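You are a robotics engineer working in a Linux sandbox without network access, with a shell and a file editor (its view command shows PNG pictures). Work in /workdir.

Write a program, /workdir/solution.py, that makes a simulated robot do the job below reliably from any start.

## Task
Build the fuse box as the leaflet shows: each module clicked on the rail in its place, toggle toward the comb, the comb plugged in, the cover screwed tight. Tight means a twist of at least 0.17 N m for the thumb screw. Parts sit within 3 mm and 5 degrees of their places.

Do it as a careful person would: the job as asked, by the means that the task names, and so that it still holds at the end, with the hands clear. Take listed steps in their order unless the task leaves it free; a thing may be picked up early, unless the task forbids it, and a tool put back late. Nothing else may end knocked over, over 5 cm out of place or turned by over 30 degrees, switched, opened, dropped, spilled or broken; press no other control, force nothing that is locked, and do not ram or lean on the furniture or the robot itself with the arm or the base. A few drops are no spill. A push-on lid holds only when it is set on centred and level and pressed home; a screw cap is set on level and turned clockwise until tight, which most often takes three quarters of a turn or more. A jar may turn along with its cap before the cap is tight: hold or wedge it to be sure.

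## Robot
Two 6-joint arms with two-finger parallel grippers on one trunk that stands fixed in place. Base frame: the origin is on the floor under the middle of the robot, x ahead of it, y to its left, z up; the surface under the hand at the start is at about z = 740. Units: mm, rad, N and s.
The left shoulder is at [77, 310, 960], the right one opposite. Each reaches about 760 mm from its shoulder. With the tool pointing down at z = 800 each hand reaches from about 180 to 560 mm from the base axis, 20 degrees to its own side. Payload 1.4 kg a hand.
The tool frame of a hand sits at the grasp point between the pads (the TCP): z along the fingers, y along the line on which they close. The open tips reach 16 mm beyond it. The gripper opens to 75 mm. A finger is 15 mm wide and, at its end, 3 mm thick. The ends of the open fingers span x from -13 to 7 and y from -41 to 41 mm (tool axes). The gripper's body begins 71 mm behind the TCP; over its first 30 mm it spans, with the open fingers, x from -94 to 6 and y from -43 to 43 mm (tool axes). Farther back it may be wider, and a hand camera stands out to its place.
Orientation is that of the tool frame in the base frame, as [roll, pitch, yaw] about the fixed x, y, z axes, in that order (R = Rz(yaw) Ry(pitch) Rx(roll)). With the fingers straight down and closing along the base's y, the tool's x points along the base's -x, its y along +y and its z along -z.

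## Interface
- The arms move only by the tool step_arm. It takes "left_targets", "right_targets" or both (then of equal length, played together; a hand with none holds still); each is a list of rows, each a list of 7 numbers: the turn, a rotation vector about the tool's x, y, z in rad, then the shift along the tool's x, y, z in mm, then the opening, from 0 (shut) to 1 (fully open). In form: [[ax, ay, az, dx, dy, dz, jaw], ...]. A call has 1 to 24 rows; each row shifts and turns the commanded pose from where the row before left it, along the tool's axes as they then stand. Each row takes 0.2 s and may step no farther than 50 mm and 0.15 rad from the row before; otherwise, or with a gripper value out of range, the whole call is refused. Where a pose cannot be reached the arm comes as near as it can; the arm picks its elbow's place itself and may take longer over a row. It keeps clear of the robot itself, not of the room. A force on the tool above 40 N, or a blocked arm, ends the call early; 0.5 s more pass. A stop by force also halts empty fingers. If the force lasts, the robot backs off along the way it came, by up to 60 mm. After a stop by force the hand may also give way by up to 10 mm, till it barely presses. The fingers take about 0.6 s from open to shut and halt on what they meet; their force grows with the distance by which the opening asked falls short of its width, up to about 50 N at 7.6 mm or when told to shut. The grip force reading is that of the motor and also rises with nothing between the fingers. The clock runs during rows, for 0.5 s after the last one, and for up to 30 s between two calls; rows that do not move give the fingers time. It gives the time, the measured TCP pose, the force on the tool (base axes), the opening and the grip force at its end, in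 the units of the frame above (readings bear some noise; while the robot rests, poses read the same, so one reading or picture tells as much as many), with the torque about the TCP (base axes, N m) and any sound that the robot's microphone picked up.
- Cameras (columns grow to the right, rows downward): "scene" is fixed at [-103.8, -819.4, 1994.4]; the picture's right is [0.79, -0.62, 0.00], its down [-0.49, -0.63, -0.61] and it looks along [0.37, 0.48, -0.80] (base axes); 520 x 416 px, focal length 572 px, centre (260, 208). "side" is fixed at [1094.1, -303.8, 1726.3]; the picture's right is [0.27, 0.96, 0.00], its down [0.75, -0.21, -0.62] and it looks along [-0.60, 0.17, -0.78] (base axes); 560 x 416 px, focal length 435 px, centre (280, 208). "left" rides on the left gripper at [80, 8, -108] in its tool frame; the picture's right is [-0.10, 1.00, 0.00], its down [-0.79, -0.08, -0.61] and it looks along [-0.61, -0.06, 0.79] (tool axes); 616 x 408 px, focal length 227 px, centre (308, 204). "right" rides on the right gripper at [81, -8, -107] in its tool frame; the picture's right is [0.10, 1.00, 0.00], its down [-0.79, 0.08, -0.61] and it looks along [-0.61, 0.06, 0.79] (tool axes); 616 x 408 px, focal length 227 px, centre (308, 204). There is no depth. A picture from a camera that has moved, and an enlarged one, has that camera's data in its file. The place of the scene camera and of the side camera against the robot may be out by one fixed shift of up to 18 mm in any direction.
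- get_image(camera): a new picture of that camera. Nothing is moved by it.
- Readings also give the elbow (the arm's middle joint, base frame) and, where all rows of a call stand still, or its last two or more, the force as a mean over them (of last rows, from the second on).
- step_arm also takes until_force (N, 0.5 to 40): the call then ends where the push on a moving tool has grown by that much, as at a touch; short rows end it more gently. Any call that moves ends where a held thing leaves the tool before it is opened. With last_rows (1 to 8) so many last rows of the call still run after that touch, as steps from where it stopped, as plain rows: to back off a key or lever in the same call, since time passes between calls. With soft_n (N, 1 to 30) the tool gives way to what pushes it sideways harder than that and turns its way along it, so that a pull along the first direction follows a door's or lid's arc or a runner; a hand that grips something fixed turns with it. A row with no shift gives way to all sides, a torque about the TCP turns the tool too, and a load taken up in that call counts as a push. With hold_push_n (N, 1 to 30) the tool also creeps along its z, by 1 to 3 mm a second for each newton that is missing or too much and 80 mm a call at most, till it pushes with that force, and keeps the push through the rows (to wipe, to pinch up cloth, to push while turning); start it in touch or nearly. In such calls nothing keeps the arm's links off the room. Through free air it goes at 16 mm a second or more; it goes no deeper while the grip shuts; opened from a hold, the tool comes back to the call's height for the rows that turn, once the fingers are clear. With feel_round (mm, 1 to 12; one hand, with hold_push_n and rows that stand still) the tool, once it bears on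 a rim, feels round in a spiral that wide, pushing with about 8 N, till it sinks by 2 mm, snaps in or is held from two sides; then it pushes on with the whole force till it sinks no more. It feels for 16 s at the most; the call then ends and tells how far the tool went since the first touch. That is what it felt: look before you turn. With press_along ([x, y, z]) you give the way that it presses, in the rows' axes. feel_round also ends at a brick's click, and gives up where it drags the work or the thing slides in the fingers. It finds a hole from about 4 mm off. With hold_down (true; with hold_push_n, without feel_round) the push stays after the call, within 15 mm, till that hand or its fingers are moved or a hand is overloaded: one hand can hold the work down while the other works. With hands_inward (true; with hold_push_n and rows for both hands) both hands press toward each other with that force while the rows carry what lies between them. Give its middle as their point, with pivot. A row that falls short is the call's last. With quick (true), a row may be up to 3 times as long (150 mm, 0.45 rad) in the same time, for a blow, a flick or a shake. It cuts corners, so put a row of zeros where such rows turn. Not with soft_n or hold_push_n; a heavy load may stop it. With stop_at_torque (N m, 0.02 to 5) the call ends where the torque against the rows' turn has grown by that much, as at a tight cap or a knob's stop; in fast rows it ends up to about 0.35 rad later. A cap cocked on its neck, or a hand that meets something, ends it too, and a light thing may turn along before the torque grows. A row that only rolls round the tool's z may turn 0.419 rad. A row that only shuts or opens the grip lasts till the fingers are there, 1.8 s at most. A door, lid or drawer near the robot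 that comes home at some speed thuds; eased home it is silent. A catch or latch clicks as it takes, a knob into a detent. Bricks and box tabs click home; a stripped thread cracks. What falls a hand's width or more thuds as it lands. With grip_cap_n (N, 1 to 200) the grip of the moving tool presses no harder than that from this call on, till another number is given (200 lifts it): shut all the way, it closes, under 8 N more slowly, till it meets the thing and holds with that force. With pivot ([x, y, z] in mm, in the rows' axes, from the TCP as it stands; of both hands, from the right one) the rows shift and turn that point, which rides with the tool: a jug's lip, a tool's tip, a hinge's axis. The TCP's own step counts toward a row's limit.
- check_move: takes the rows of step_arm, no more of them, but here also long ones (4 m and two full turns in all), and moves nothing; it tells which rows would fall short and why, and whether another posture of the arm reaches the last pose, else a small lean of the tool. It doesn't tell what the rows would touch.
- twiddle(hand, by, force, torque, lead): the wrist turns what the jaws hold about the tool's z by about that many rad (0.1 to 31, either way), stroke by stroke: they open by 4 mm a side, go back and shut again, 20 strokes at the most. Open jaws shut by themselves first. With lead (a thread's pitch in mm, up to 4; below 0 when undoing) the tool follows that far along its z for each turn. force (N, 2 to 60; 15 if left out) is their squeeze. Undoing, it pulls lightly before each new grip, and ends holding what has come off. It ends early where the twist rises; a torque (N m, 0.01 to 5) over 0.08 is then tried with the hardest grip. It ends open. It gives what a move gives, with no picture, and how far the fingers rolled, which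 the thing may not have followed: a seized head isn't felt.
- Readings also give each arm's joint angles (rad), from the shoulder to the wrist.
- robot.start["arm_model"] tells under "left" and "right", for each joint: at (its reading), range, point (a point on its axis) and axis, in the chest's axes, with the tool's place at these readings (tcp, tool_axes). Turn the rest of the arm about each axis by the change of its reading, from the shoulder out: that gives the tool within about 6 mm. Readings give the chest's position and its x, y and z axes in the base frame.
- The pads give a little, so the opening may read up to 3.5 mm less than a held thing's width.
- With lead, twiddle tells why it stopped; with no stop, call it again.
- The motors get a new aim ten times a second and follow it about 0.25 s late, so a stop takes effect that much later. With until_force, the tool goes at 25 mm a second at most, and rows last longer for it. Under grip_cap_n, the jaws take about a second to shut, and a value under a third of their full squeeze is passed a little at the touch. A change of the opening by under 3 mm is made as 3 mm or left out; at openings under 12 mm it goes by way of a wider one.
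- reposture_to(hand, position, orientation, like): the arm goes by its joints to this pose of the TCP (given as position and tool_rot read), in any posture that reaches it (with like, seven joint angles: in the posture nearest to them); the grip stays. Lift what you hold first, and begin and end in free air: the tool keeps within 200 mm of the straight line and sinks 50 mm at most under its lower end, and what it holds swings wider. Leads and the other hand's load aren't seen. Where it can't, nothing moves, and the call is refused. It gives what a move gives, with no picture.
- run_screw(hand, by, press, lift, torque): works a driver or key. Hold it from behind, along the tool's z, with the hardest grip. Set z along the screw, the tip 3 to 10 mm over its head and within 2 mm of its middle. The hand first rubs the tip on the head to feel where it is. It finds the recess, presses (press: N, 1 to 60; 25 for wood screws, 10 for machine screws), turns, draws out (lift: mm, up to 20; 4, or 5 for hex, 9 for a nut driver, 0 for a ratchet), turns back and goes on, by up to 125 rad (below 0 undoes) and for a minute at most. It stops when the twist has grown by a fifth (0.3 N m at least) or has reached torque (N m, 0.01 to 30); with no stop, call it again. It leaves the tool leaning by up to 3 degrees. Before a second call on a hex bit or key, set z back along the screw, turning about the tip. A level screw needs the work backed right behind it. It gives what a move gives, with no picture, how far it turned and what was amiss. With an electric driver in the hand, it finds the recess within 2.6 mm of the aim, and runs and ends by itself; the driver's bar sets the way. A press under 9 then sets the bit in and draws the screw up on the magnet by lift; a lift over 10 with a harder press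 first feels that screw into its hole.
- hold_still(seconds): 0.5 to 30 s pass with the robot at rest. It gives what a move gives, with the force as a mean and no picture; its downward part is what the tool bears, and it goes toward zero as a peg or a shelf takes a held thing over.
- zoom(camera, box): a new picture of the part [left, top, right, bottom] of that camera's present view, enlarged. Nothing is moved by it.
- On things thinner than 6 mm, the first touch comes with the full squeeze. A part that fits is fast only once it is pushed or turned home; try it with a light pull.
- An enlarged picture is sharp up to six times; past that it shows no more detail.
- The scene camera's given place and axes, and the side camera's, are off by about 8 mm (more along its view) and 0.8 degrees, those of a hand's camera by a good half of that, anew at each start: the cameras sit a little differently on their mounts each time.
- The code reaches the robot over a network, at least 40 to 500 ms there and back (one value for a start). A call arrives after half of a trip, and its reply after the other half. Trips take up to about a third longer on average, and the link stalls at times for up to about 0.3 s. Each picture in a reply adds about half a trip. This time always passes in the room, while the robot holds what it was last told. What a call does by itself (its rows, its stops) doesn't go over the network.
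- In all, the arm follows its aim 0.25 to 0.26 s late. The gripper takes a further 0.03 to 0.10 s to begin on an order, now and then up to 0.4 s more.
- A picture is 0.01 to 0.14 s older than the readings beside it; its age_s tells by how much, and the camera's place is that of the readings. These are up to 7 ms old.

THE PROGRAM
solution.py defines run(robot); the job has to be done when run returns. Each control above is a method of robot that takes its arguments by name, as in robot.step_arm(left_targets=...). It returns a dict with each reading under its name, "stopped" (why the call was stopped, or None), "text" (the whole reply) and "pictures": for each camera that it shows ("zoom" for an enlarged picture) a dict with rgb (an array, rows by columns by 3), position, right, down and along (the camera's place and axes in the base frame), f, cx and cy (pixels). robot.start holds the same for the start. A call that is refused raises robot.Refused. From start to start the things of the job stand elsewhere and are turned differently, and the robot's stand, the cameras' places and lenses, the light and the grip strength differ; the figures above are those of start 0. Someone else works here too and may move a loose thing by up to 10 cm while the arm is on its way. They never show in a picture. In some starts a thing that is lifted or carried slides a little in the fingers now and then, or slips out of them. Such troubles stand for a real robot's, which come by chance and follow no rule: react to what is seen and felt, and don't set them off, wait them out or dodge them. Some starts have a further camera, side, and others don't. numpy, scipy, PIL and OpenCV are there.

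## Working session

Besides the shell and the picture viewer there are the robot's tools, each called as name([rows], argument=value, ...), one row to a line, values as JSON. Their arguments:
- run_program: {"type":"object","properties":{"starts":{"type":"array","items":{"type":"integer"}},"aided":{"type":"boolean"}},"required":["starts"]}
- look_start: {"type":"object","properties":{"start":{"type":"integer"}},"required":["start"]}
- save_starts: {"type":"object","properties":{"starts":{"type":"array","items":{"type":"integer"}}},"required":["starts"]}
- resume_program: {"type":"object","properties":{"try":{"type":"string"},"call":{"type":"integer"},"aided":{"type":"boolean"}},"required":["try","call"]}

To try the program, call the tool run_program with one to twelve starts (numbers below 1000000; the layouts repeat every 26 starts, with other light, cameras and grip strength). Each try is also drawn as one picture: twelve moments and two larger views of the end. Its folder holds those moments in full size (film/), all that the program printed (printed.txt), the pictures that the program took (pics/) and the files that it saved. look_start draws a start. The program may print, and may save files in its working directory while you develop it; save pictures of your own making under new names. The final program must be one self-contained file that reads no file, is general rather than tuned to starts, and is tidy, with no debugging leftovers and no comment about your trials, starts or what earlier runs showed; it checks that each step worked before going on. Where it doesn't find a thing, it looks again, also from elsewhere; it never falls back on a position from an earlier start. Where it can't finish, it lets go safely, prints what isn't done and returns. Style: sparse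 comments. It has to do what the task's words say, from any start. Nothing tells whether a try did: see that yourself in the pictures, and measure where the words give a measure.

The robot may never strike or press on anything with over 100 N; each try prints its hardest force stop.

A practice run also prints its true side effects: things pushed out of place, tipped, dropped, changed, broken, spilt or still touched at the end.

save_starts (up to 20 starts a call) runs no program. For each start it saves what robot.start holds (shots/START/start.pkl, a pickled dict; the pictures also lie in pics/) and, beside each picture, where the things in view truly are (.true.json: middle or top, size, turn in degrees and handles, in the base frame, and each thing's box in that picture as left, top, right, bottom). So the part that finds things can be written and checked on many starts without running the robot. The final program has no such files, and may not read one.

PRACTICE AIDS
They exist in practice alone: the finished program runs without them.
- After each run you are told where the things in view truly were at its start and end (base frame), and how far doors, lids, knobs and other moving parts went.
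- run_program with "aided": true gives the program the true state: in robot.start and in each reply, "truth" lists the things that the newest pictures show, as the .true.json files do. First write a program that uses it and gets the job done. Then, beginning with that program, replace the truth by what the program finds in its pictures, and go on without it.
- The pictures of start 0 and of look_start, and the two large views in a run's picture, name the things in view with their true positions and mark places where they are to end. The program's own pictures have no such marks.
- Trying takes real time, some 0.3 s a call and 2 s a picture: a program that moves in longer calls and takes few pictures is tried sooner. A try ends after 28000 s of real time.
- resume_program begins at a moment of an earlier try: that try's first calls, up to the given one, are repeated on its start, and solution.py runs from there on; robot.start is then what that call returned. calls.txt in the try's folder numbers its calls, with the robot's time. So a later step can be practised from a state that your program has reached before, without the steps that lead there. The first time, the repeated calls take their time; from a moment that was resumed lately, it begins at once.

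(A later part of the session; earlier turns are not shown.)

```bash
cd /workdir; cat w/src/i_build.py
```

```text
from h_job import *

# ---------------------------------------------------------------- the job

class Job(Mover):
    PUSHES = (8, 13, 18, 22, 26, 30)
    TWIST = 0.32
    surveyed, reviews, doubted = False, 0, ()

    def sight(self, arm):
        """Looks at the held part and its place. Returns the tool pose that would put it there."""
        thing = arm.part
        goal = (self.box_under_cover(arm) if thing is self.scene.cover else self.box_under_part(arm)) @ thing.goal
        if thing.shape is SCREW:
            held = arm.T @ arm.grasp
            goal[:3, :3] = swing(held[:3, 2], goal[:3, 2]) @ held[:3, :3]
        return min((goal @ S @ inv(arm.grasp) for S in thing.spins), key=lambda T: gap(T, arm.T)[1])

    def box_under_part(self, arm):
        scene, thing = self.scene, arm.part
        wide = arm.look()
        B = scene.see_box(wide)
        if B is None:
            raise Trouble("the box was not seen")
        both = np.vstack([apply(T, thing.shape.corners) for T in (B @ thing.goal, arm.T @ arm.grasp)])
        view = arm.look(both, 14, 1.8 if thing.shape is SCREW else 3.0)
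        scene.see_held(view)
        seen = Guess(scene.box.T, 2.0, 0.3, apply(thing.goal, thing.shape.middle), B)
        fit([(v, scene.assembly, seen, scene.loose(1.0)) for v in (wide, view)], 2)
        snap(view, [(scene.assembly, seen.T, scene.loose(1.0))], "sight")
        return seen.T

    def box_under_cover(self, arm):
        """The held cover hides the box, but for the modules that show dimly through its window."""
        scene = self.scene
        wide, view = arm.look(), arm.look(apply(arm.T @ arm.grasp, WINDOW), 14, 3.0)
        scene.see_held(wide)
        held = Guess(arm.T @ arm.grasp, 1.0, 0.4, WINDOW.mean(axis=0))
        fit([(v, COVER, held, []) for v in (wide, view)], 2)
        arm.grasp = inv(arm.T) @ held.T
        light = view.sample(view.project(apply(held.T, np.linspace(WINDOW[0], WINDOW[-1], 60)[5:-5, None]))).max(axis=-1)
        view.balance(view.gains * np.clip(140 / np.percentile(light, 80), 1, 3.5))
        others, found = scene.loose(1.0), []
        for mm in (3, 9):
            seen = Guess(scene.box.T, 4, (0.5, 0.5, 0.8), (0, RAIL_Y, SEAT + NOSE))
            for reach in (mm, 2):
                fit([(view, scene.assembly, seen, others)], reach)
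            found.append((agreement(view, scene.assembly, seen.T, others), seen.T))
        (score, count), B = max(found, key=lambda f: f[0])
        print("under cover", score, count, np.percentile(light, 80), held.offset() * [1, 1, 1, 57, 57, 57], seen.offset() * [1, 1, 1, 57, 57, 57])
        snap(view, [(scene.assembly, B, others), (COVER, held.T, [])], "sight")
        if score < 0.24 or count < 40:
            raise Trouble("the box was not seen under the cover")
        return B

    @staticmethod
    def miss(arm, goal):
        """Where the held part is against its place: shift and turn in base axes."""
        return pose_error(arm.T @ arm.grasp, goal @ arm.grasp)

    def align(self, arm, goal, height, aside=(0, 0, 0), tolerance=0.6, arc=0.0):
        """Brings the held part to a height over its place, by sight. Returns the tool pose that puts it there."""
        lift = arm.arc(arc) @ shift(z=height) @ shift(*self.scene.box.T[:3, :3] @ aside)
        deg = min(0.6, 50 / arm.part.shape.radius) if arm.part.shape is not SCREW else 1.5
        for _ in range(4):
            arm.settle(lift @ goal, tolerance, 1.0, deg, arm.grasp[:3, 3], tries=4)
            self.check_hold(arm)
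            goal = self.sight(arm)
            miss = self.miss(arm, arm.nearest(lift @ goal, arm.grasp[:3, 3]))
            print("aligned", height, miss * [1, 1, 1, 57, 57, 57])
            if np.abs(miss[:2]).max() < 1.6 * tolerance and miss[2] > -3 and np.abs(miss[3:]).max() < 1.7 * deg * DEG:
                break
        if np.abs(miss[:3]).max() > 4.5:
            raise Trouble(f"the {arm.part.name} could not be lined up with its place")
        return goal

    def approach(self, step, height, aside=(0, 0, 0)):
        arm = step.arm
        self.park(self.other(arm))
        self.travel(arm, shift(z=height + 30) @ step.end @ inv(arm.grasp), exact=True)
        if not self.see_grip(arm):
            raise Trouble(f"the {arm.part.name} is held the wrong way round")
        goal = self.sight(arm)
        above = shift(z=height + 1) @ shift(*self.scene.box.T[:3, :3] @ aside) @ goal
        if np.linalg.norm((above - arm.T)[:2, 3]) > 30:
            raise Trouble("the box has been moved")
        if gap(shift(z=29) @ above, arm.T)[0] > 7:
            self.slide(arm, shift(z=29) @ above, 8)
        self.creep(arm, above, 8)
        return goal

    def feed(self, arm, goal, rim, bottom=-3.0):
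        """Lowers the held part in short steps until it is borne. Returns its height over its place."""
        wanted = self.miss(arm, goal)[2]
        while wanted > bottom:
            wanted -= 2.5
            arm.follow(arm.line(shift(z=wanted) @ goal, 3), free=wanted > rim)
            self.check_hold(arm)
            print("  feed", wanted, self.miss(arm, goal) * [1, 1, 1, 57, 57, 57], arm.force)
            if self.miss(arm, goal)[2] > wanted + 5:
                break
        return self.miss(arm, goal)[2]

    def press(self, arm, forces):
        """Pushes down ever harder until something clicks. Returns whether it did."""
        base, arm.heard = arm.aim, ""
        for force in forces:
            stop = arm.push(-force * Z, base)
            print("  press", force, self.miss(arm, self.scene.box.T @ arm.part.goal @ inv(arm.grasp))[:3], arm.force)
            if stop or arm.heard:
                break
        if not stop:
            arm.send([base])
        return bool(arm.heard)

    def enter(self, arm, goal, rim, depth, ways=(Y, -Y, X, -X), click=False):
        """Gets the held part past the rim of its place, down to a depth or until it clicks. Where it stays on the rim, tries beside."""
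        for k, aside in enumerate([0 * Y, 0 * Y] + [mm * way for mm in (0.8, 1.5) for way in ways]):
            goal = self.align(arm, goal, rim, aside, 0.5, 3.0)
            arm.dip(5.5)
            print("  dip", aside, self.miss(arm, goal) * [1, 1, 1, 57, 57, 57], arm.force)
            if self.feed(arm, goal, rim) > min(depth, rim - 2.5):
                if self.press(arm, (3, 6)) and click:
                    return goal
                goal = self.sight(arm)
                print("  stuck", self.miss(arm, goal) * [1, 1, 1, 57, 57, 57])
            height = self.miss(arm, goal)[2]
            if click and height < (rim + 1 if k else depth) and self.press(arm, self.PUSHES):
                return goal
            if not click and height < depth:
                return goal
            self.slide(arm, shift(z=rim + 5) @ goal, 3)
            if click and self.miss(arm, goal)[2] < rim:
                self.feed(arm, goal, rim)
                if self.press(arm, self.PUSHES):
                    return goal
        raise Trouble(f"the {arm.part.name} would not go into its place")

    def locate(self, arm, thing, B, guesses):
        """Fits a part near its place in the box. Returns how well it shows, and its shift and turn from that place."""
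        others = self.scene.loose(1.0, [thing]) + [(self.scene.assembly, B, 0.0)]
        view = arm.look(apply(B @ thing.goal, thing.shape.corners), 25, 1.6 if thing.shape is SCREW else 3)
        found = []
        for T in guesses:
            guess = Guess(T, (0.8, 0.8, 3) if thing.shape is SCREW else 3, 2, thing.shape.middle)
            fit([(view, thing.shape, guess, others)], 4)
            found.append((agreement(view, thing.shape, guess.T, others)[0], guess.T))
        score, thing.T = max(found, key=lambda f: f[0])
        middle = shift(*thing.shape.middle)
        off = min((pose_error(thing.T @ middle, B @ thing.goal @ S @ middle) for S in thing.spins), key=lambda e: np.linalg.norm(e[3:]))
        if -6 < off[2] < 0:  # it cannot lie deeper than its seat, and one view tells depth poorly
            ray = thing.middle - view.eye.T[:3, 3]
            off[:3] -= ray * off[2] / ray[2]
        print("inspect", thing.name, score, off * [1, 1, 1, 57, 57, 57])
        snap(view, [(thing.shape, thing.T, others)], "inspect")
        return score, off[:3], np.linalg.norm(off[3:5 if thing.shape is SCREW else 6])

    def see_box(self, arm):
        B = self.scene.see_box(arm.look(apply(self.scene.box.T, BOX.corners), 30))
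        if B is None:
            raise Trouble("the box was not seen")
        return B

    def inspect(self, arm, thing, mm=2.6):
        """Checks by sight that a part sits in its place, and counts it as fitted if so."""
        self.scene.seat(thing, False)
        B = self.see_box(arm)
        score, off, angle = self.locate(arm, thing, B, (B @ thing.goal, thing.T))
        if score < 0.25 and not thing.fast:
            thing.lose(thing.T)
        if score < 0.25 or np.linalg.norm(off) > mm or angle > 4 * DEG:
            raise Trouble(f"the {thing.name} does not sit in its place")
        self.scene.seat(thing)

    def review(self, thing):
        """Checks a part once more, from a new point of view each time."""
        self.reviews += 1
        if thing.seated or thing.T is None:
            thing.T = self.scene.box.T @ thing.goal
        arm = self.free_arm(thing.middle)
        self.park(self.other(arm))
        self.travel(arm, self.vantage(arm, thing.middle, (0, 50, -50)[self.reviews % 3], 190 + 1.2 * thing.shape.radius), 40)
        self.inspect(arm, thing, 3.0)

    def let_go(self, arm):
        """Lets go of a fitted part and checks it, in doubt also from elsewhere."""
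        thing = arm.part
        self.release(arm, 8)
        try:
            self.inspect(arm, thing)
        except Trouble:
            self.review(thing)

    def fit_bar(self, step):
        arm, thing, rim = step.arm, step.arm.part, SOCKET_TOP - FLOOR
        self.enter(arm, self.approach(step, rim + 4), rim, 4)
        self.press(arm, (5, 10))
        self.let_go(arm)

    def fit_module(self, step):
        """Comes down a little clear of the neighbour, closes up to it and clicks the module on the rail."""
        arm, thing, rim = step.arm, step.arm.part, RAIL_TOP - SEAT
        if thing is self.scene.module:
            goal = self.approach(step, 26, 2.5 * X)
        else:
            goal = self.align(arm, self.approach(step, 85, 5 * X), 83, 5 * X, 1.0)
            self.creep(arm, shift(z=26) @ shift(*3 * self.scene.box.T[:3, 0]) @ goal, 6)
        goal = self.align(arm, goal, 25)
        self.creep(arm, shift(z=rim + 5) @ goal, 3)
        self.enter(arm, goal, rim, rim - 0.6, (Y, -Y), click=True)
        thing.fast = True
        self.let_go(arm)

    def stand_comb(self, arm, tool):
        """Stands the comb on the modules between their holes, which tells its height and lean in the fingers."""
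        self.feed(arm, tool, 0, -9)
        base = arm.aim
        if arm.push(-6 * Z, base) or arm.push(-11 * Z, base):
            raise Trouble("the arm was stopped")
        B = self.box_under_part(arm)
        T = inv(B) @ arm.T @ arm.grasp
        T = turn(rotvec(swing(T[:3, 0], T[:3, 0] * [1, 1, 0])), apply(T, COMB.middle)) @ T
        T[2, 3] = SEAT + SHOULDER
        print("stood", pose_error(B @ T, arm.T @ arm.grasp) * [1, 1, 1, 57, 57, 57], T[:3, 3])
        arm.grasp = inv(arm.T) @ B @ T
        arm.send([base])
        self.slide(arm, shift(z=7) @ arm.T, 3)

    def fit_comb(self, step):
        arm, thing, between = step.arm, step.arm.part, -PITCH / 2 * X
        goal = self.align(arm, self.approach(step, PIN_HOLE + 8, between), PIN_HOLE + 6, between, 1.0)
        self.stand_comb(arm, shift(z=PIN_HOLE) @ shift(*self.scene.box.T[:3, :3] @ between) @ goal)
        goal = self.sight(arm)
        self.slide(arm, shift(z=PIN_HOLE + 5) @ goal, 3)
        self.enter(arm, goal, PIN_HOLE + 0.5, 3.5)
        self.press(arm, (5, 10))
        miss = self.miss(arm, self.sight(arm))
        print("plugged", miss * [1, 1, 1, 57, 57, 57])
        if miss[2] > 3.5:
            raise Trouble("the comb would not go into its place")
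        self.let_go(arm)

    def fit_cover(self, step):
        arm, thing, rim = step.arm, step.arm.part, WALL_TOP - step.arm.part.goal[2, 3]
        goal = self.align(arm, self.approach(step, 56), 56, tolerance=2.6)
        self.creep(arm, shift(z=19) @ goal, 6)
        goal = self.align(arm, goal, 18, tolerance=1.0)
        self.enter(arm, goal, rim, 3)
        self.release(arm, 8, 70)
        self.travel(arm, self.vantage(arm, self.scene.box.middle, 0, 380, 10))
        try:
            self.inspect(arm, thing, 3.0)
        except Trouble:
            self.review(thing)

    def fit_screw(self, step):
        arm, thing = step.arm, step.arm.part
        self.enter(arm, self.approach(step, SHAFT + 6), SHAFT, SHAFT - 5)
        self.press(arm, (4,))
        self.release(arm, 14)
        self.tighten(thing)

    @staticmethod
    def stroke(arm, point):
        """Tool poses over a point that roll the hand clockwise through most of its range."""
        T = pointing(point, heading(point - arm.kin.points[0]) / DEG, 0, 0)
        middle = arm.kin.inverse(T)[0][5] - arm.offset[5]
        return np.array([T @ turn(Z * (middle + angle)) for angle in np.linspace(-1.82, 1.82, 29)])

    def twist(self, arm, tools):
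        """Rolls the gripped knob through tool poses. Returns the clockwise twist that the motors then give, or None without a hold."""
        stop = arm.follow([arm.kin.reach(T, arm.offset) for T in tools], free=False)
        if not 21 < arm.width < 27: print("knob width", arm.width)
        if stop:
            arm.grip(42)
        return float(arm.reply[arm.name + "_moment"][2]) if 20 < arm.width < 28 else None

    def regrip(self, arm, tools, force):
        """Lets go of the knob, rolls back through tool poses and takes hold again."""
        arm.grip(42)
        arm.resync(arm.aim)
        if arm.follow([arm.kin.reach(shift(z=2) @ T, arm.offset) for T in tools]):
            raise Trouble("the arm was stopped")
        arm.settle(tools[-1], 1.2, 1.5, 1.5, tries=3)
        arm.grip(0, grip_cap_n=force)

    def tighten(self, thing):
        """Runs a screw down with a grip so light that it slips once the screw is home, then tightens it.
        The twist is counted beyond what the motors give while the screw still runs freely."""
        scene, grip = self.scene, (0, 0, SHAFT + 22.5)
        place = apply(scene.box.T @ thing.goal, grip)
        arm = max(self.arms, key=lambda a: a.kin.inverse(self.stroke(a, place), a.offset)[1].min())
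        self.park(self.other(arm))
        self.travel(arm, shift(z=28) @ self.stroke(arm, place)[14], 42, True)
        B, off = self.see_screw(arm, thing)
        if not thing.fast and (off is None or not 2 < off[2] < 9.5):
            thing.lose(thing.T)
            raise Trouble("the thumb screw does not stand in its hole")
        thing.fast = True
        tools = self.stroke(arm, apply(B @ thing.goal, grip) + (0 if off is None else off * [0.5, 0.5, 0]))
        self.creep(arm, shift(z=2) @ tools[14], 6)
        idle, tight, misses = [self.twist_in_air(arm, tools)], False, 0
        for k in range(18):
            self.regrip(arm, tools[::-1], 9)
            felt = [self.twist(arm, tools[1:21]), self.twist(arm, tools[21:])]
            print("stroke", k, felt, np.median(idle) * 100, pose_error(arm.T, tools[-1])[:3], arm.width)
            if None in felt:
                misses += 1
            elif np.mean(felt) < np.median(idle) + 0.07 and k < 13:
                idle += felt
            else:
                tight = self.twist_hard(arm, tools, np.median(idle))
            if tight or misses > 3:
                break
        arm.relax()
        arm.grip(42)
        self.slide(arm, shift(z=40) @ arm.T, 6)
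        if tight:
            return self.inspect(arm, thing, 4.0)
        off = self.see_screw(arm, thing)[1]
        thing.fast = misses <= 3 if off is None else off[2] < 3.3
        raise Trouble("the thumb screw would not get tight")

    def see_screw(self, arm, thing):
        """The pose of the box, and the shift of a screw from its tight place, or None if it is not in its hole."""
        B = self.see_box(arm)
        score, off, _ = self.locate(arm, thing, B, [shift(z=z) @ B @ thing.goal for z in (0, 3, 6)])
        return B, off if score > 0.25 and np.linalg.norm(off[:2]) < 4.5 else None

    def twist_hard(self, arm, tools, idle):
        """Turns with a firm grip, in small steps. Returns whether the screw is tight."""
        self.regrip(arm, tools[:15:-1], 24)
        for before, tool in zip(tools[16:], tools[17:]):
            twist = self.twist(arm, [blend(before, tool, 0.5), tool])
            print("  firm", twist and (twist - idle) * 100, pose_error(arm.T, tool)[:3])
            if twist is None or twist - idle > self.TWIST:
                return twist is not None
        return False

    def twist_in_air(self, arm, tools):
        """What the joints' friction alone makes the twist read."""
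        arm.follow([arm.kin.reach(shift(z=2) @ T, arm.offset) for T in tools[15:]])
        return float(arm.reply[arm.name + "_moment"][2])

    def back_off(self, arm):
        """Draws a hand out from among things: a held part straight up, empty fingers back first."""
        arm.resync(arm.motors)
        arm.relax()
        if arm.part and arm.pinch is None:
            self.put_down(arm)
        if not arm.part and 1.5 < arm.width and arm.jaw < arm.width - 3:
            arm.grip(min(75, arm.width + 10))
        for k in range(8):
            if self.planner.room(arm, arm.q, self.planner.obstacles(arm)) > 16:
                break
            may_click = arm.part in [self.scene.module] + self.scene.breakers
            try:
                move = self.slide if arm.part and not may_click else self.creep
                move(arm, shift(z=16) @ arm.T if arm.part or k > 1 else arm.T @ shift(z=-16), 5)
            except Trouble:
                if arm.part and may_click:
                    self.release(arm, 8)

    def find_box(self):
        """Makes sure of where the box stands."""
        scene = self.scene
        arm = self.free_arm(scene.box.middle)
        self.park(self.other(arm))
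        self.travel(arm, self.vantage(arm, scene.box.middle, 0, 380))
        if scene.see_box(arm.look(), 25) is None:
            views, last = self.scans(self.SCANS, [arm]), scene.box.T
            scene.box.T = None
            scene.detect_box(views)
            if scene.box.T is None:
                scene.box.T = last
                raise Trouble("the box was not found")
            scene.calibration.forget_box()
            scene.calibrate(views)

    def install(self, thing):
        scene = self.scene
        if not any(arm.part for arm in self.arms):
            self.station_box()
        if thing.fast:
            return self.tighten(thing) if thing in scene.screws else self.review(thing)
        if thing is scene.screws[0] and all(t.T is not None for t in scene.screws) and not self.holder(thing):
            if thing.middle[1] < scene.screws[1].middle[1]:
                self.swap(thing)
        step = self.bring(thing)
        if thing in scene.bars:
            self.fit_bar(step)
        elif thing in scene.screws:
            self.fit_screw(step)
        elif thing is scene.comb:
            self.fit_comb(step)
        elif thing is scene.cover:
            self.fit_cover(step)
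        else:
            self.fit_module(step)

    def recover(self):
        """After a mishap: gets the hands clear, and looks whether the box and what lies loose in it have moved."""
        scene = self.scene
        for arm in sorted(self.arms, key=lambda a: a.part is None):
            self.back_off(arm)
        if scene.box.T is not None:
            self.find_box()
            self.doubted = [t for t in scene.bars + [scene.comb] if t.seated and not scene.cover.seated]

    def next_step(self):
        """Does the next step of the leaflet. Returns False once none is left."""
        scene = self.scene
        if not self.surveyed:
            self.survey()
            self.surveyed = True
        thing = next((t for t in scene.parts if not t.seated), None)
        for arm in self.arms:
            if arm.part not in (None, thing):
                self.put_down(arm)
        if thing is scene.cover and thing.T is not None and clearance([(COVER, scene.place_of(thing))], [(BOX, scene.box.T)], 9) < 9:
            self.doubted = ()
        if thing is scene.cover and self.doubted and not self.holder(thing):
            self.review(self.doubted.pop())
        elif thing:
            self.install(thing)
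        return thing is not None

    def build(self):
        """Fits the parts in the leaflet's order, and tries again after a mishap."""
        mishaps, shaken = collections.Counter(), False
        while max(mishaps.values(), default=0) < 8:
            stage = sum(t.seated for t in self.scene.parts)
            self.planner.mishaps = mishaps[stage]
            try:
                if shaken:
                    shaken = False
                    self.recover()
                if not self.next_step():
                    return
            except Exception as why:
                if not isinstance(why, Trouble): print("TROUBLE crash", __import__("traceback").format_exc())
                print(f"TROUBLE Trying again: {why}.")
                mishaps[stage] += 1
                shaken = True

    def finish(self):
        """Puts down what is still held, takes the hands clear and tells what is not done."""
        for action, arm in itertools.product((self.put_down, self.back_off, self.park), self.arms):
            try:
                if arm.part or action != self.put_down:
                    action(arm)
            except Exception as why:
                print(f"TROUBLE While finishing: {why}.")
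        left = [t.name for t in self.scene.parts if not t.seated]
        print("Not done: " + ", ".join(left) + "." if left else "The fuse box is built.")


def run(robot):
    job = Job(robot)
    job.build()
    job.finish()
```

```bash
cd /workdir; awk '/\[1488\]/{f=1} f' runs/052_start41/log.txt | cut -c1-200 | head -50; echo ......; awk '/\[11[0-9][0-9]\]/{f=1} /\[1202\]/{f=0} f' runs/052_start41/log.txt | cut -c1-200 | tail -40; ls runs/052_start41; cat w/show.py; cat w/src/c_models.py
```

```text
[1488]   feed -2.71 [-1.2  4.   1.4  1.2  0.3 -0.1] [-0.2 -1.   6.7]
[1489]   feed -5.21 [-1.   4.1 -1.1  1.2  0.4 -0.1] [-0.2 -3.7  5.9]
[1497] box not seen 0.26
[1499] box not seen 0.26
[1499] TROUBLE Trying again: the box was not seen.
[1499] == STATE trouble t 2212.2 cpu 365.66 wall 3107.07
[1505] box not seen 0.24
[1534] detect box 0.35
[1534] TROUBLE Trying again: the box was not found.
[1534] == STATE trouble t 2245.0 cpu 399.26 wall 3170.39
[1540] box not seen 0.25
[1569] detect box 0.35
[1569] TROUBLE Trying again: the box was not found.
[1569] == STATE trouble t 2307.3 cpu 428.96 wall 3243.6
[1575] box not seen 0.23
[1604] detect box 0.35
[1604] TROUBLE Trying again: the box was not found.
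[1604] == STATE trouble t 2366.5 cpu 458.08 wall 3315.55
[1610] box not seen 0.24
[1639] detect box 0.35
[1639] TROUBLE Trying again: the box was not found.
[1644] Not done: cover, thumb screw, thumb screw.
[1644] == STATE end t 2458.0 cpu 483.61 wall 3401.84
......
[1101] held cover 0.38 0.5 [ 0.3 -0.  -1.9 -0.   0.5  0.1]
[1101] chain cover ['right 6.2 stand', 'right 6.2 fit']
[1105] held cover 0.51 0.54 [0. 0. 0. 0. 0. 0.]
[1111] set down cover [-0.9  0.3 -0.2  0.  -0.  -0.1]
[1117] track cover 0.62 [ 0.7 -2.  -2.9] z 747.8
[1117] chain cover ['right 6.2 fit']
[1120] around cover board 0.46 209 0.02 [-11.2  -9.7  -1.3]
[1120] around thumb screw 0.49 46 0.01 [-11.9  -4.5  -4.8]
[1120] track cover 0.72 [-1.2 -1.  -1.9] z 748.6
[1122] track cover 0.62 [ 0.5  1.2 -1.8] z 748.8
[1130] at grasp [ 1.3 -0.3 -0.5 -0.  -0.5  0.1]
[1131] closed cover 5.6 of 6.2
[1134] held cover 0.4 0.48 [-0.8 -1.4 -0.5  1.5  1.5  0.7]
[1134] chain cover ['right 6.2 fit']
[1138] held cover 0.49 0.54 [22.1  1.6  3.4 -1.5 -0.1 -0.4]
[1140] held cover 0.58 0.62 [0. 0. 0. 0. 0. 0.]
[1140] under cover 0.41 348 52.0 [ 0.  0. -0.  0.  0. -0.] [-0.9  1.5 -1.6  0.3 -0.3 -0.2]
[1145] held cover 0.6 0.64 [0. 0. 0. 0. 0. 0.]
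[1145] under cover 0.34 296 63.2 [-0.  -0.3 -0.  -0.  -0.1  0. ] [-2.2  1.  -1.3  0.2 -0.2  0. ]
[1145] aligned 56 [ 1.7  0.4 -0.6 -0.  -0.2 -0. ]
[1154] held cover 0.57 0.6 [0. 0. 0. 0. 0. 0.]
[1154] under cover 0.36 273 192.0 [-0.   0.1 -0.   0.  -0.2 -0.1] [-3.1 -1.2 -1.9 -0.   0.2 -0.2]
[1154] aligned 18 [-1.   8.1  0.8  1.  -0.3  0.4]
[1160] held cover 0.57 0.6 [0. 0. 0. 0. 0. 0.]
[1160] under cover 0.36 276 169.2 [ 0.   1.7  0.   0.  -0.  -0. ] [-3.1 -1.7 -2.4 -0.   0.1 -0.3]
[1160] aligned 18 [-0.1  9.8  5.2  1.9 -0.   0.2]
[1166] held cover 0.56 0.59 [0. 0. 0. 0. 0. 0.]
[1166] under cover 0.37 277 180.2 [ 0.   0.2 -0.  -0.  -0.  -0. ] [-3.5 -2.5 -2.6 -0.1  0.2 -0.2]
[1166] aligned 18 [ 0.  10.   5.4  1.9 -0.1  0.2]
[1172] held cover 0.57 0.6 [0. 0. 0. 0. 0. 0.]
[1172] under cover 0.37 279 194.0 [ 0.1  0.1  0.   0.   0.  -0. ] [-3.7 -3.3 -2.5  0.   0.2 -0.3]
[1172] aligned 18 [ 0.2 10.1  5.6  1.9 -0.1  0.3]
[1172] TROUBLE Trying again: the cover could not be lined up with its place.
[1172] == STATE trouble t 1696.8 cpu 263.42 wall 2147.51
[1185] box left 0.38 off [ 0.3 -0.5 -0.7 -0.6 -4.   0.9]
[1185] chain cover ['right 6.2 fit']
[1191] held cover 0.52 0.56 [0. 0. 0. 0. 0. 0.]
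[1193] held cover 0.54 0.59 [13.3 -0.2  3.5  0.4 -0.1 -0.1]
[1193] under cover 0.4 328 50.0 [-0.1 -0.   0.   0.1 -0.2 -0. ] [-0.9 -0.7 -0.9  0.3 -0.5 -0.2]
calls.txt
film
film.png
log.txt
moves.pkl
pics
printed.txt
solution.py
state1079.pkl
state1172.pkl
state1306.pkl
state1366.pkl
state1499.pkl
state1534.pkl
state1569.pkl
state1604.pkl
state1644.pkl
state282.pkl
state328.pkl
state431.pkl
state505.pkl
state590.pkl
state666.pkl
state740.pkl
state792.pkl
state844.pkl
state85.pkl
state914.pkl
v
import sys;sys.path[:0]=['/workdir/w/exp']
from harness import *
from util import tile
def loadv(f):
    v,items,name=undump(f);v.rgb=cv2.imdecode(v.rgb,1);return v,items,name
if __name__=='__main__':
    run=glob.glob(f'/workdir/runs/{sys.argv[1]}*')[0];ims=[]
    for n in sys.argv[2:]:
        L=[loadv(f) for f in sorted(glob.glob(f'{run}/v/{int(n):04d}_*'))]
        im=draw(L[0][0],[(s,L[0][0].eye.T@inv(v.eye.T)@T,o) for v,it,_ in L for s,T,o in it],f'{n} '+','.join(x[2] for x in L))
        ims.append(im if len(sys.argv)<4 else cv2.resize(im,(770,510) if len(sys.argv)<7 else (560,371),interpolation=cv2.INTER_AREA))
    cv2.imwrite('/workdir/w/o.png',tile(ims,min(len(ims),2 if len(ims)<5 else 3))[...,::-1])
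from b_shape import *

# ---------------------------------------------------------------- the things of the job
# Each is modelled as it sits in the finished box: x along the rail, y toward the bars, z up.

BASE, FLOOR, SEAT, RAIL_Y, RAIL_TOP, PITCH = 17.4, 22.0, 23.0, -12.0, 29.5, 18.0
WALL_TOP, POST_X, POST_TOP, LID = 43.7, 110.0, 89.5, 91.2
SOCKET_X, SOCKET_Y, SOCKET_TOP = 46.0, 58.0, 30.2
SHOULDER, NOSE, PIN_Y, PIN, PIN_HOLE = 50.0, 72.0, -31.5, 9.0, 8.0
COVER_TOP, RIB_TOP, RIBS_Y = 54.5, 72.5, (-59.0, 35.0)
BOARD, SHAFT = 12.0, 14.0
RATINGS = ("orange", "blue", "blue", "yellow", "yellow", "red")


def box_shape():
    s = [block(149.8, 105, (0, BASE), "wood"), block(126.8, 81.8, (BASE, FLOOR), "white", plain=True),
         block(84.7, span(RAIL_Y, 34.6), (FLOOR, RAIL_TOP), "steel")]
    s += frame((-130, 130), (-85, 85), (-126.8, 126.8), (-81.8, 81.8), (BASE, WALL_TOP), "white")
    for e, colour in ((-1, "blue"), (1, "green")):
        inner = span(e * SOCKET_X, 70.6), span(SOCKET_Y, 12.4)
        s += [drum((e * POST_X, 0, FLOOR), (e * POST_X, 0, POST_TOP), 8.2, "white"), spot((e * POST_X, 0, POST_TOP), Z, 2.9, "any"),
              block(span(e * 76.3, 7.6), span(RAIL_Y, 30), (RAIL_TOP, 43.6), "black"),
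              block(*inner, (FLOOR - 0.5, FLOOR + 0.1), colour, flat=True, plain=True)]
        s += frame(span(e * SOCKET_X, 77), span(SOCKET_Y, 18.7), *inner, (FLOOR, SOCKET_TOP), "white")
    s += [label(span((k - 1.5) * PITCH, 16.8), span(38.5, 15), FLOOR + 0.4, c) for k, c in enumerate(RATINGS)]
    s += [label(span(k * PITCH, 0.8), span(RAIL_Y, 33.6), RAIL_TOP, "black") for k in range(-2, 4)]
    return Shape(s)


def module_shape(width, colour):
    w, hole = width / 2, (width - 17.5) / 2
    return Shape([block(w, 41, (7.4, SHOULDER), "white"), block(w, (-41, -17.9), (0, 7.4), "white"),
                  block(w, (17.9, 41), (0, 7.4), "white"), block(w - 0.2, 22.4, (SHOULDER, NOSE), colour),
                  block(w - 3.4, (-14.2, -7.5), (NOSE, 79.2), "black"), label(w - 1.8, (-17, 1), NOSE, "black"),
                  spot((hole, PIN_Y, SHOULDER), Z, 3.5, "black"), spot((hole, 32, SHOULDER), Z, 3.0, "steel")])


def bar_shape(colour):
    s = [block(35, 5.95, (0, 28), colour)]
    for x in (np.arange(6) - 2.5) * 11.1:
        s += [spot((x, 0, 28), Z, 3.0, "any")] + [spot((x, e * 5.95, 18.6), e * Y, 2.5, "black") for e in (-1, 1)]
    return Shape(s)


def comb_shape():
    pins = [drum((k * PITCH, 0, 0.15), (k * PITCH, 0, PIN), 2.1, "copper") for k in range(-3, 4)]
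    return Shape([block(60.6, (-14.2, 3.6), (PIN, 12), "copper"), block(60.6, (-14.2, -7.6), (12, 23.75), "black")] + pins)


def cover_shape():
    s = frame((-134, 134), (-89, 89), (-131, 131), (-86, 86), (0, COVER_TOP), "white")
    s += frame((-131, 131), (-86, 86), (-72.9, 72.9), span(RAIL_Y, 46.6), (COVER_TOP - 2.4, COVER_TOP), "white")
    s += [block(73.5, span(y, 6.2), (COVER_TOP, RIB_TOP), "white") for y in RIBS_Y]
    s += [spot((e * POST_X, 0, COVER_TOP), Z, 3.2, "black") for e in (-1, 1)]
    sign = [(-100, 47.5), (-70, 47.5), (-85, 73.3)]
    s.append(Solid([(x, y, COVER_TOP + z) for x, y in sign for z in (-0.6, 0.04)], "yellow", flat=True))
    return Shape(s)


BOX, COMB, COVER = box_shape(), comb_shape(), cover_shape()
WINDOW = block(73, span(RAIL_Y, 47), (COVER_TOP - 3, COVER_TOP), "any").corners
MODULE = module_shape(35.4, "white")
BREAKERS = {colour: module_shape(17.5, colour) for colour in RATINGS}
BARS = {colour: bar_shape(colour) for colour in ("blue", "green")}
SCREW = Shape([Solid(np.vstack([ring(r) + z * Z for z, r in ((18, 11.9), (19.1, 12.8), (28.9, 12.8), (30, 11.9))]), "black"),
               drum((0, 0, SHAFT), (0, 0, 18), 5.8, "black"), drum((0, 0, 0), (0, 0, SHAFT), 2.0, "steel")])

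BREAKER_BOARD = Shape([block(105, 145, (0, BOARD), "wood")] + [block(span(x, 4), span(22, 70), (12, 18), "wood") for x in (-76.5, -34)])
COVER_BOARD = Shape([block(140, 145, (0, BOARD), "wood"), block((-97, -85), (3, 133), (12, 28), "wood")]
                    + [drum((-100, y, 12), (-100, y, 28), 8, "wood") for y in (-60, -120)]
                    + [block((-107, -103), span(y, 12), (12, 24), "wood") for y in (37, 91)])

FINGER_LEVELS = ((16, 4.5, -3, 0.4, 2.6), (14, 6.5, -5.2, 0, 2.9), (-13.3, 6.9, -30.3, 0.7, 7.5),
                 (-45, 6.6, -60, 2.9, 21), (-63, 7, -93, 3, 23))
FINGERS = {}


def fingers(width, wider=None):
    """Both fingers at an opening, or all the room that they take between two openings, in the tool frame."""
    key = shut, wide = round(width * 2) / 4, round(min(75, width if wider is None else wider) * 2) / 4
    if key not in FINGERS:
        rings = [[(x, y, z) for x in (front, back) for y in (inner + shut, outer + max(shut, wide))]
                 for z, front, back, inner, outer in FINGER_LEVELS]
        FINGERS[key] = Shape([Solid(np.array(a + b) * [1, e, 1], "black") for a, b in zip(rings, rings[1:]) for e in (-1, 1)])
    return FINGERS[key]


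PALM = Shape([block((-94, 9), 52, (-84, -58), "black"), drum((-44, 0, -84), (-44, 0, -200), 34, "black")])
HAND = Shape(PALM.solids + [block((0, 104), 30, (-140, -100), "black")])
FOREARM = Shape([drum((0, 0, -20), (0, 0, 275), 48, "white")])
WRIST = Shape([drum((0, 0, -20), (0, 0, 90), 46, "black")])
BACKDROP = Shape([block((785, 900), 1200, (TABLE, 1300), "any")])
TRUNK = Shape([block((-100, 182), 432, (780, 880), "black"), block((-100, 60), 70, (880, 1600), "black")]
              + [block((0, 135), span(y, 130), (880, 1030), "black") for y in (-300, 300)])
```

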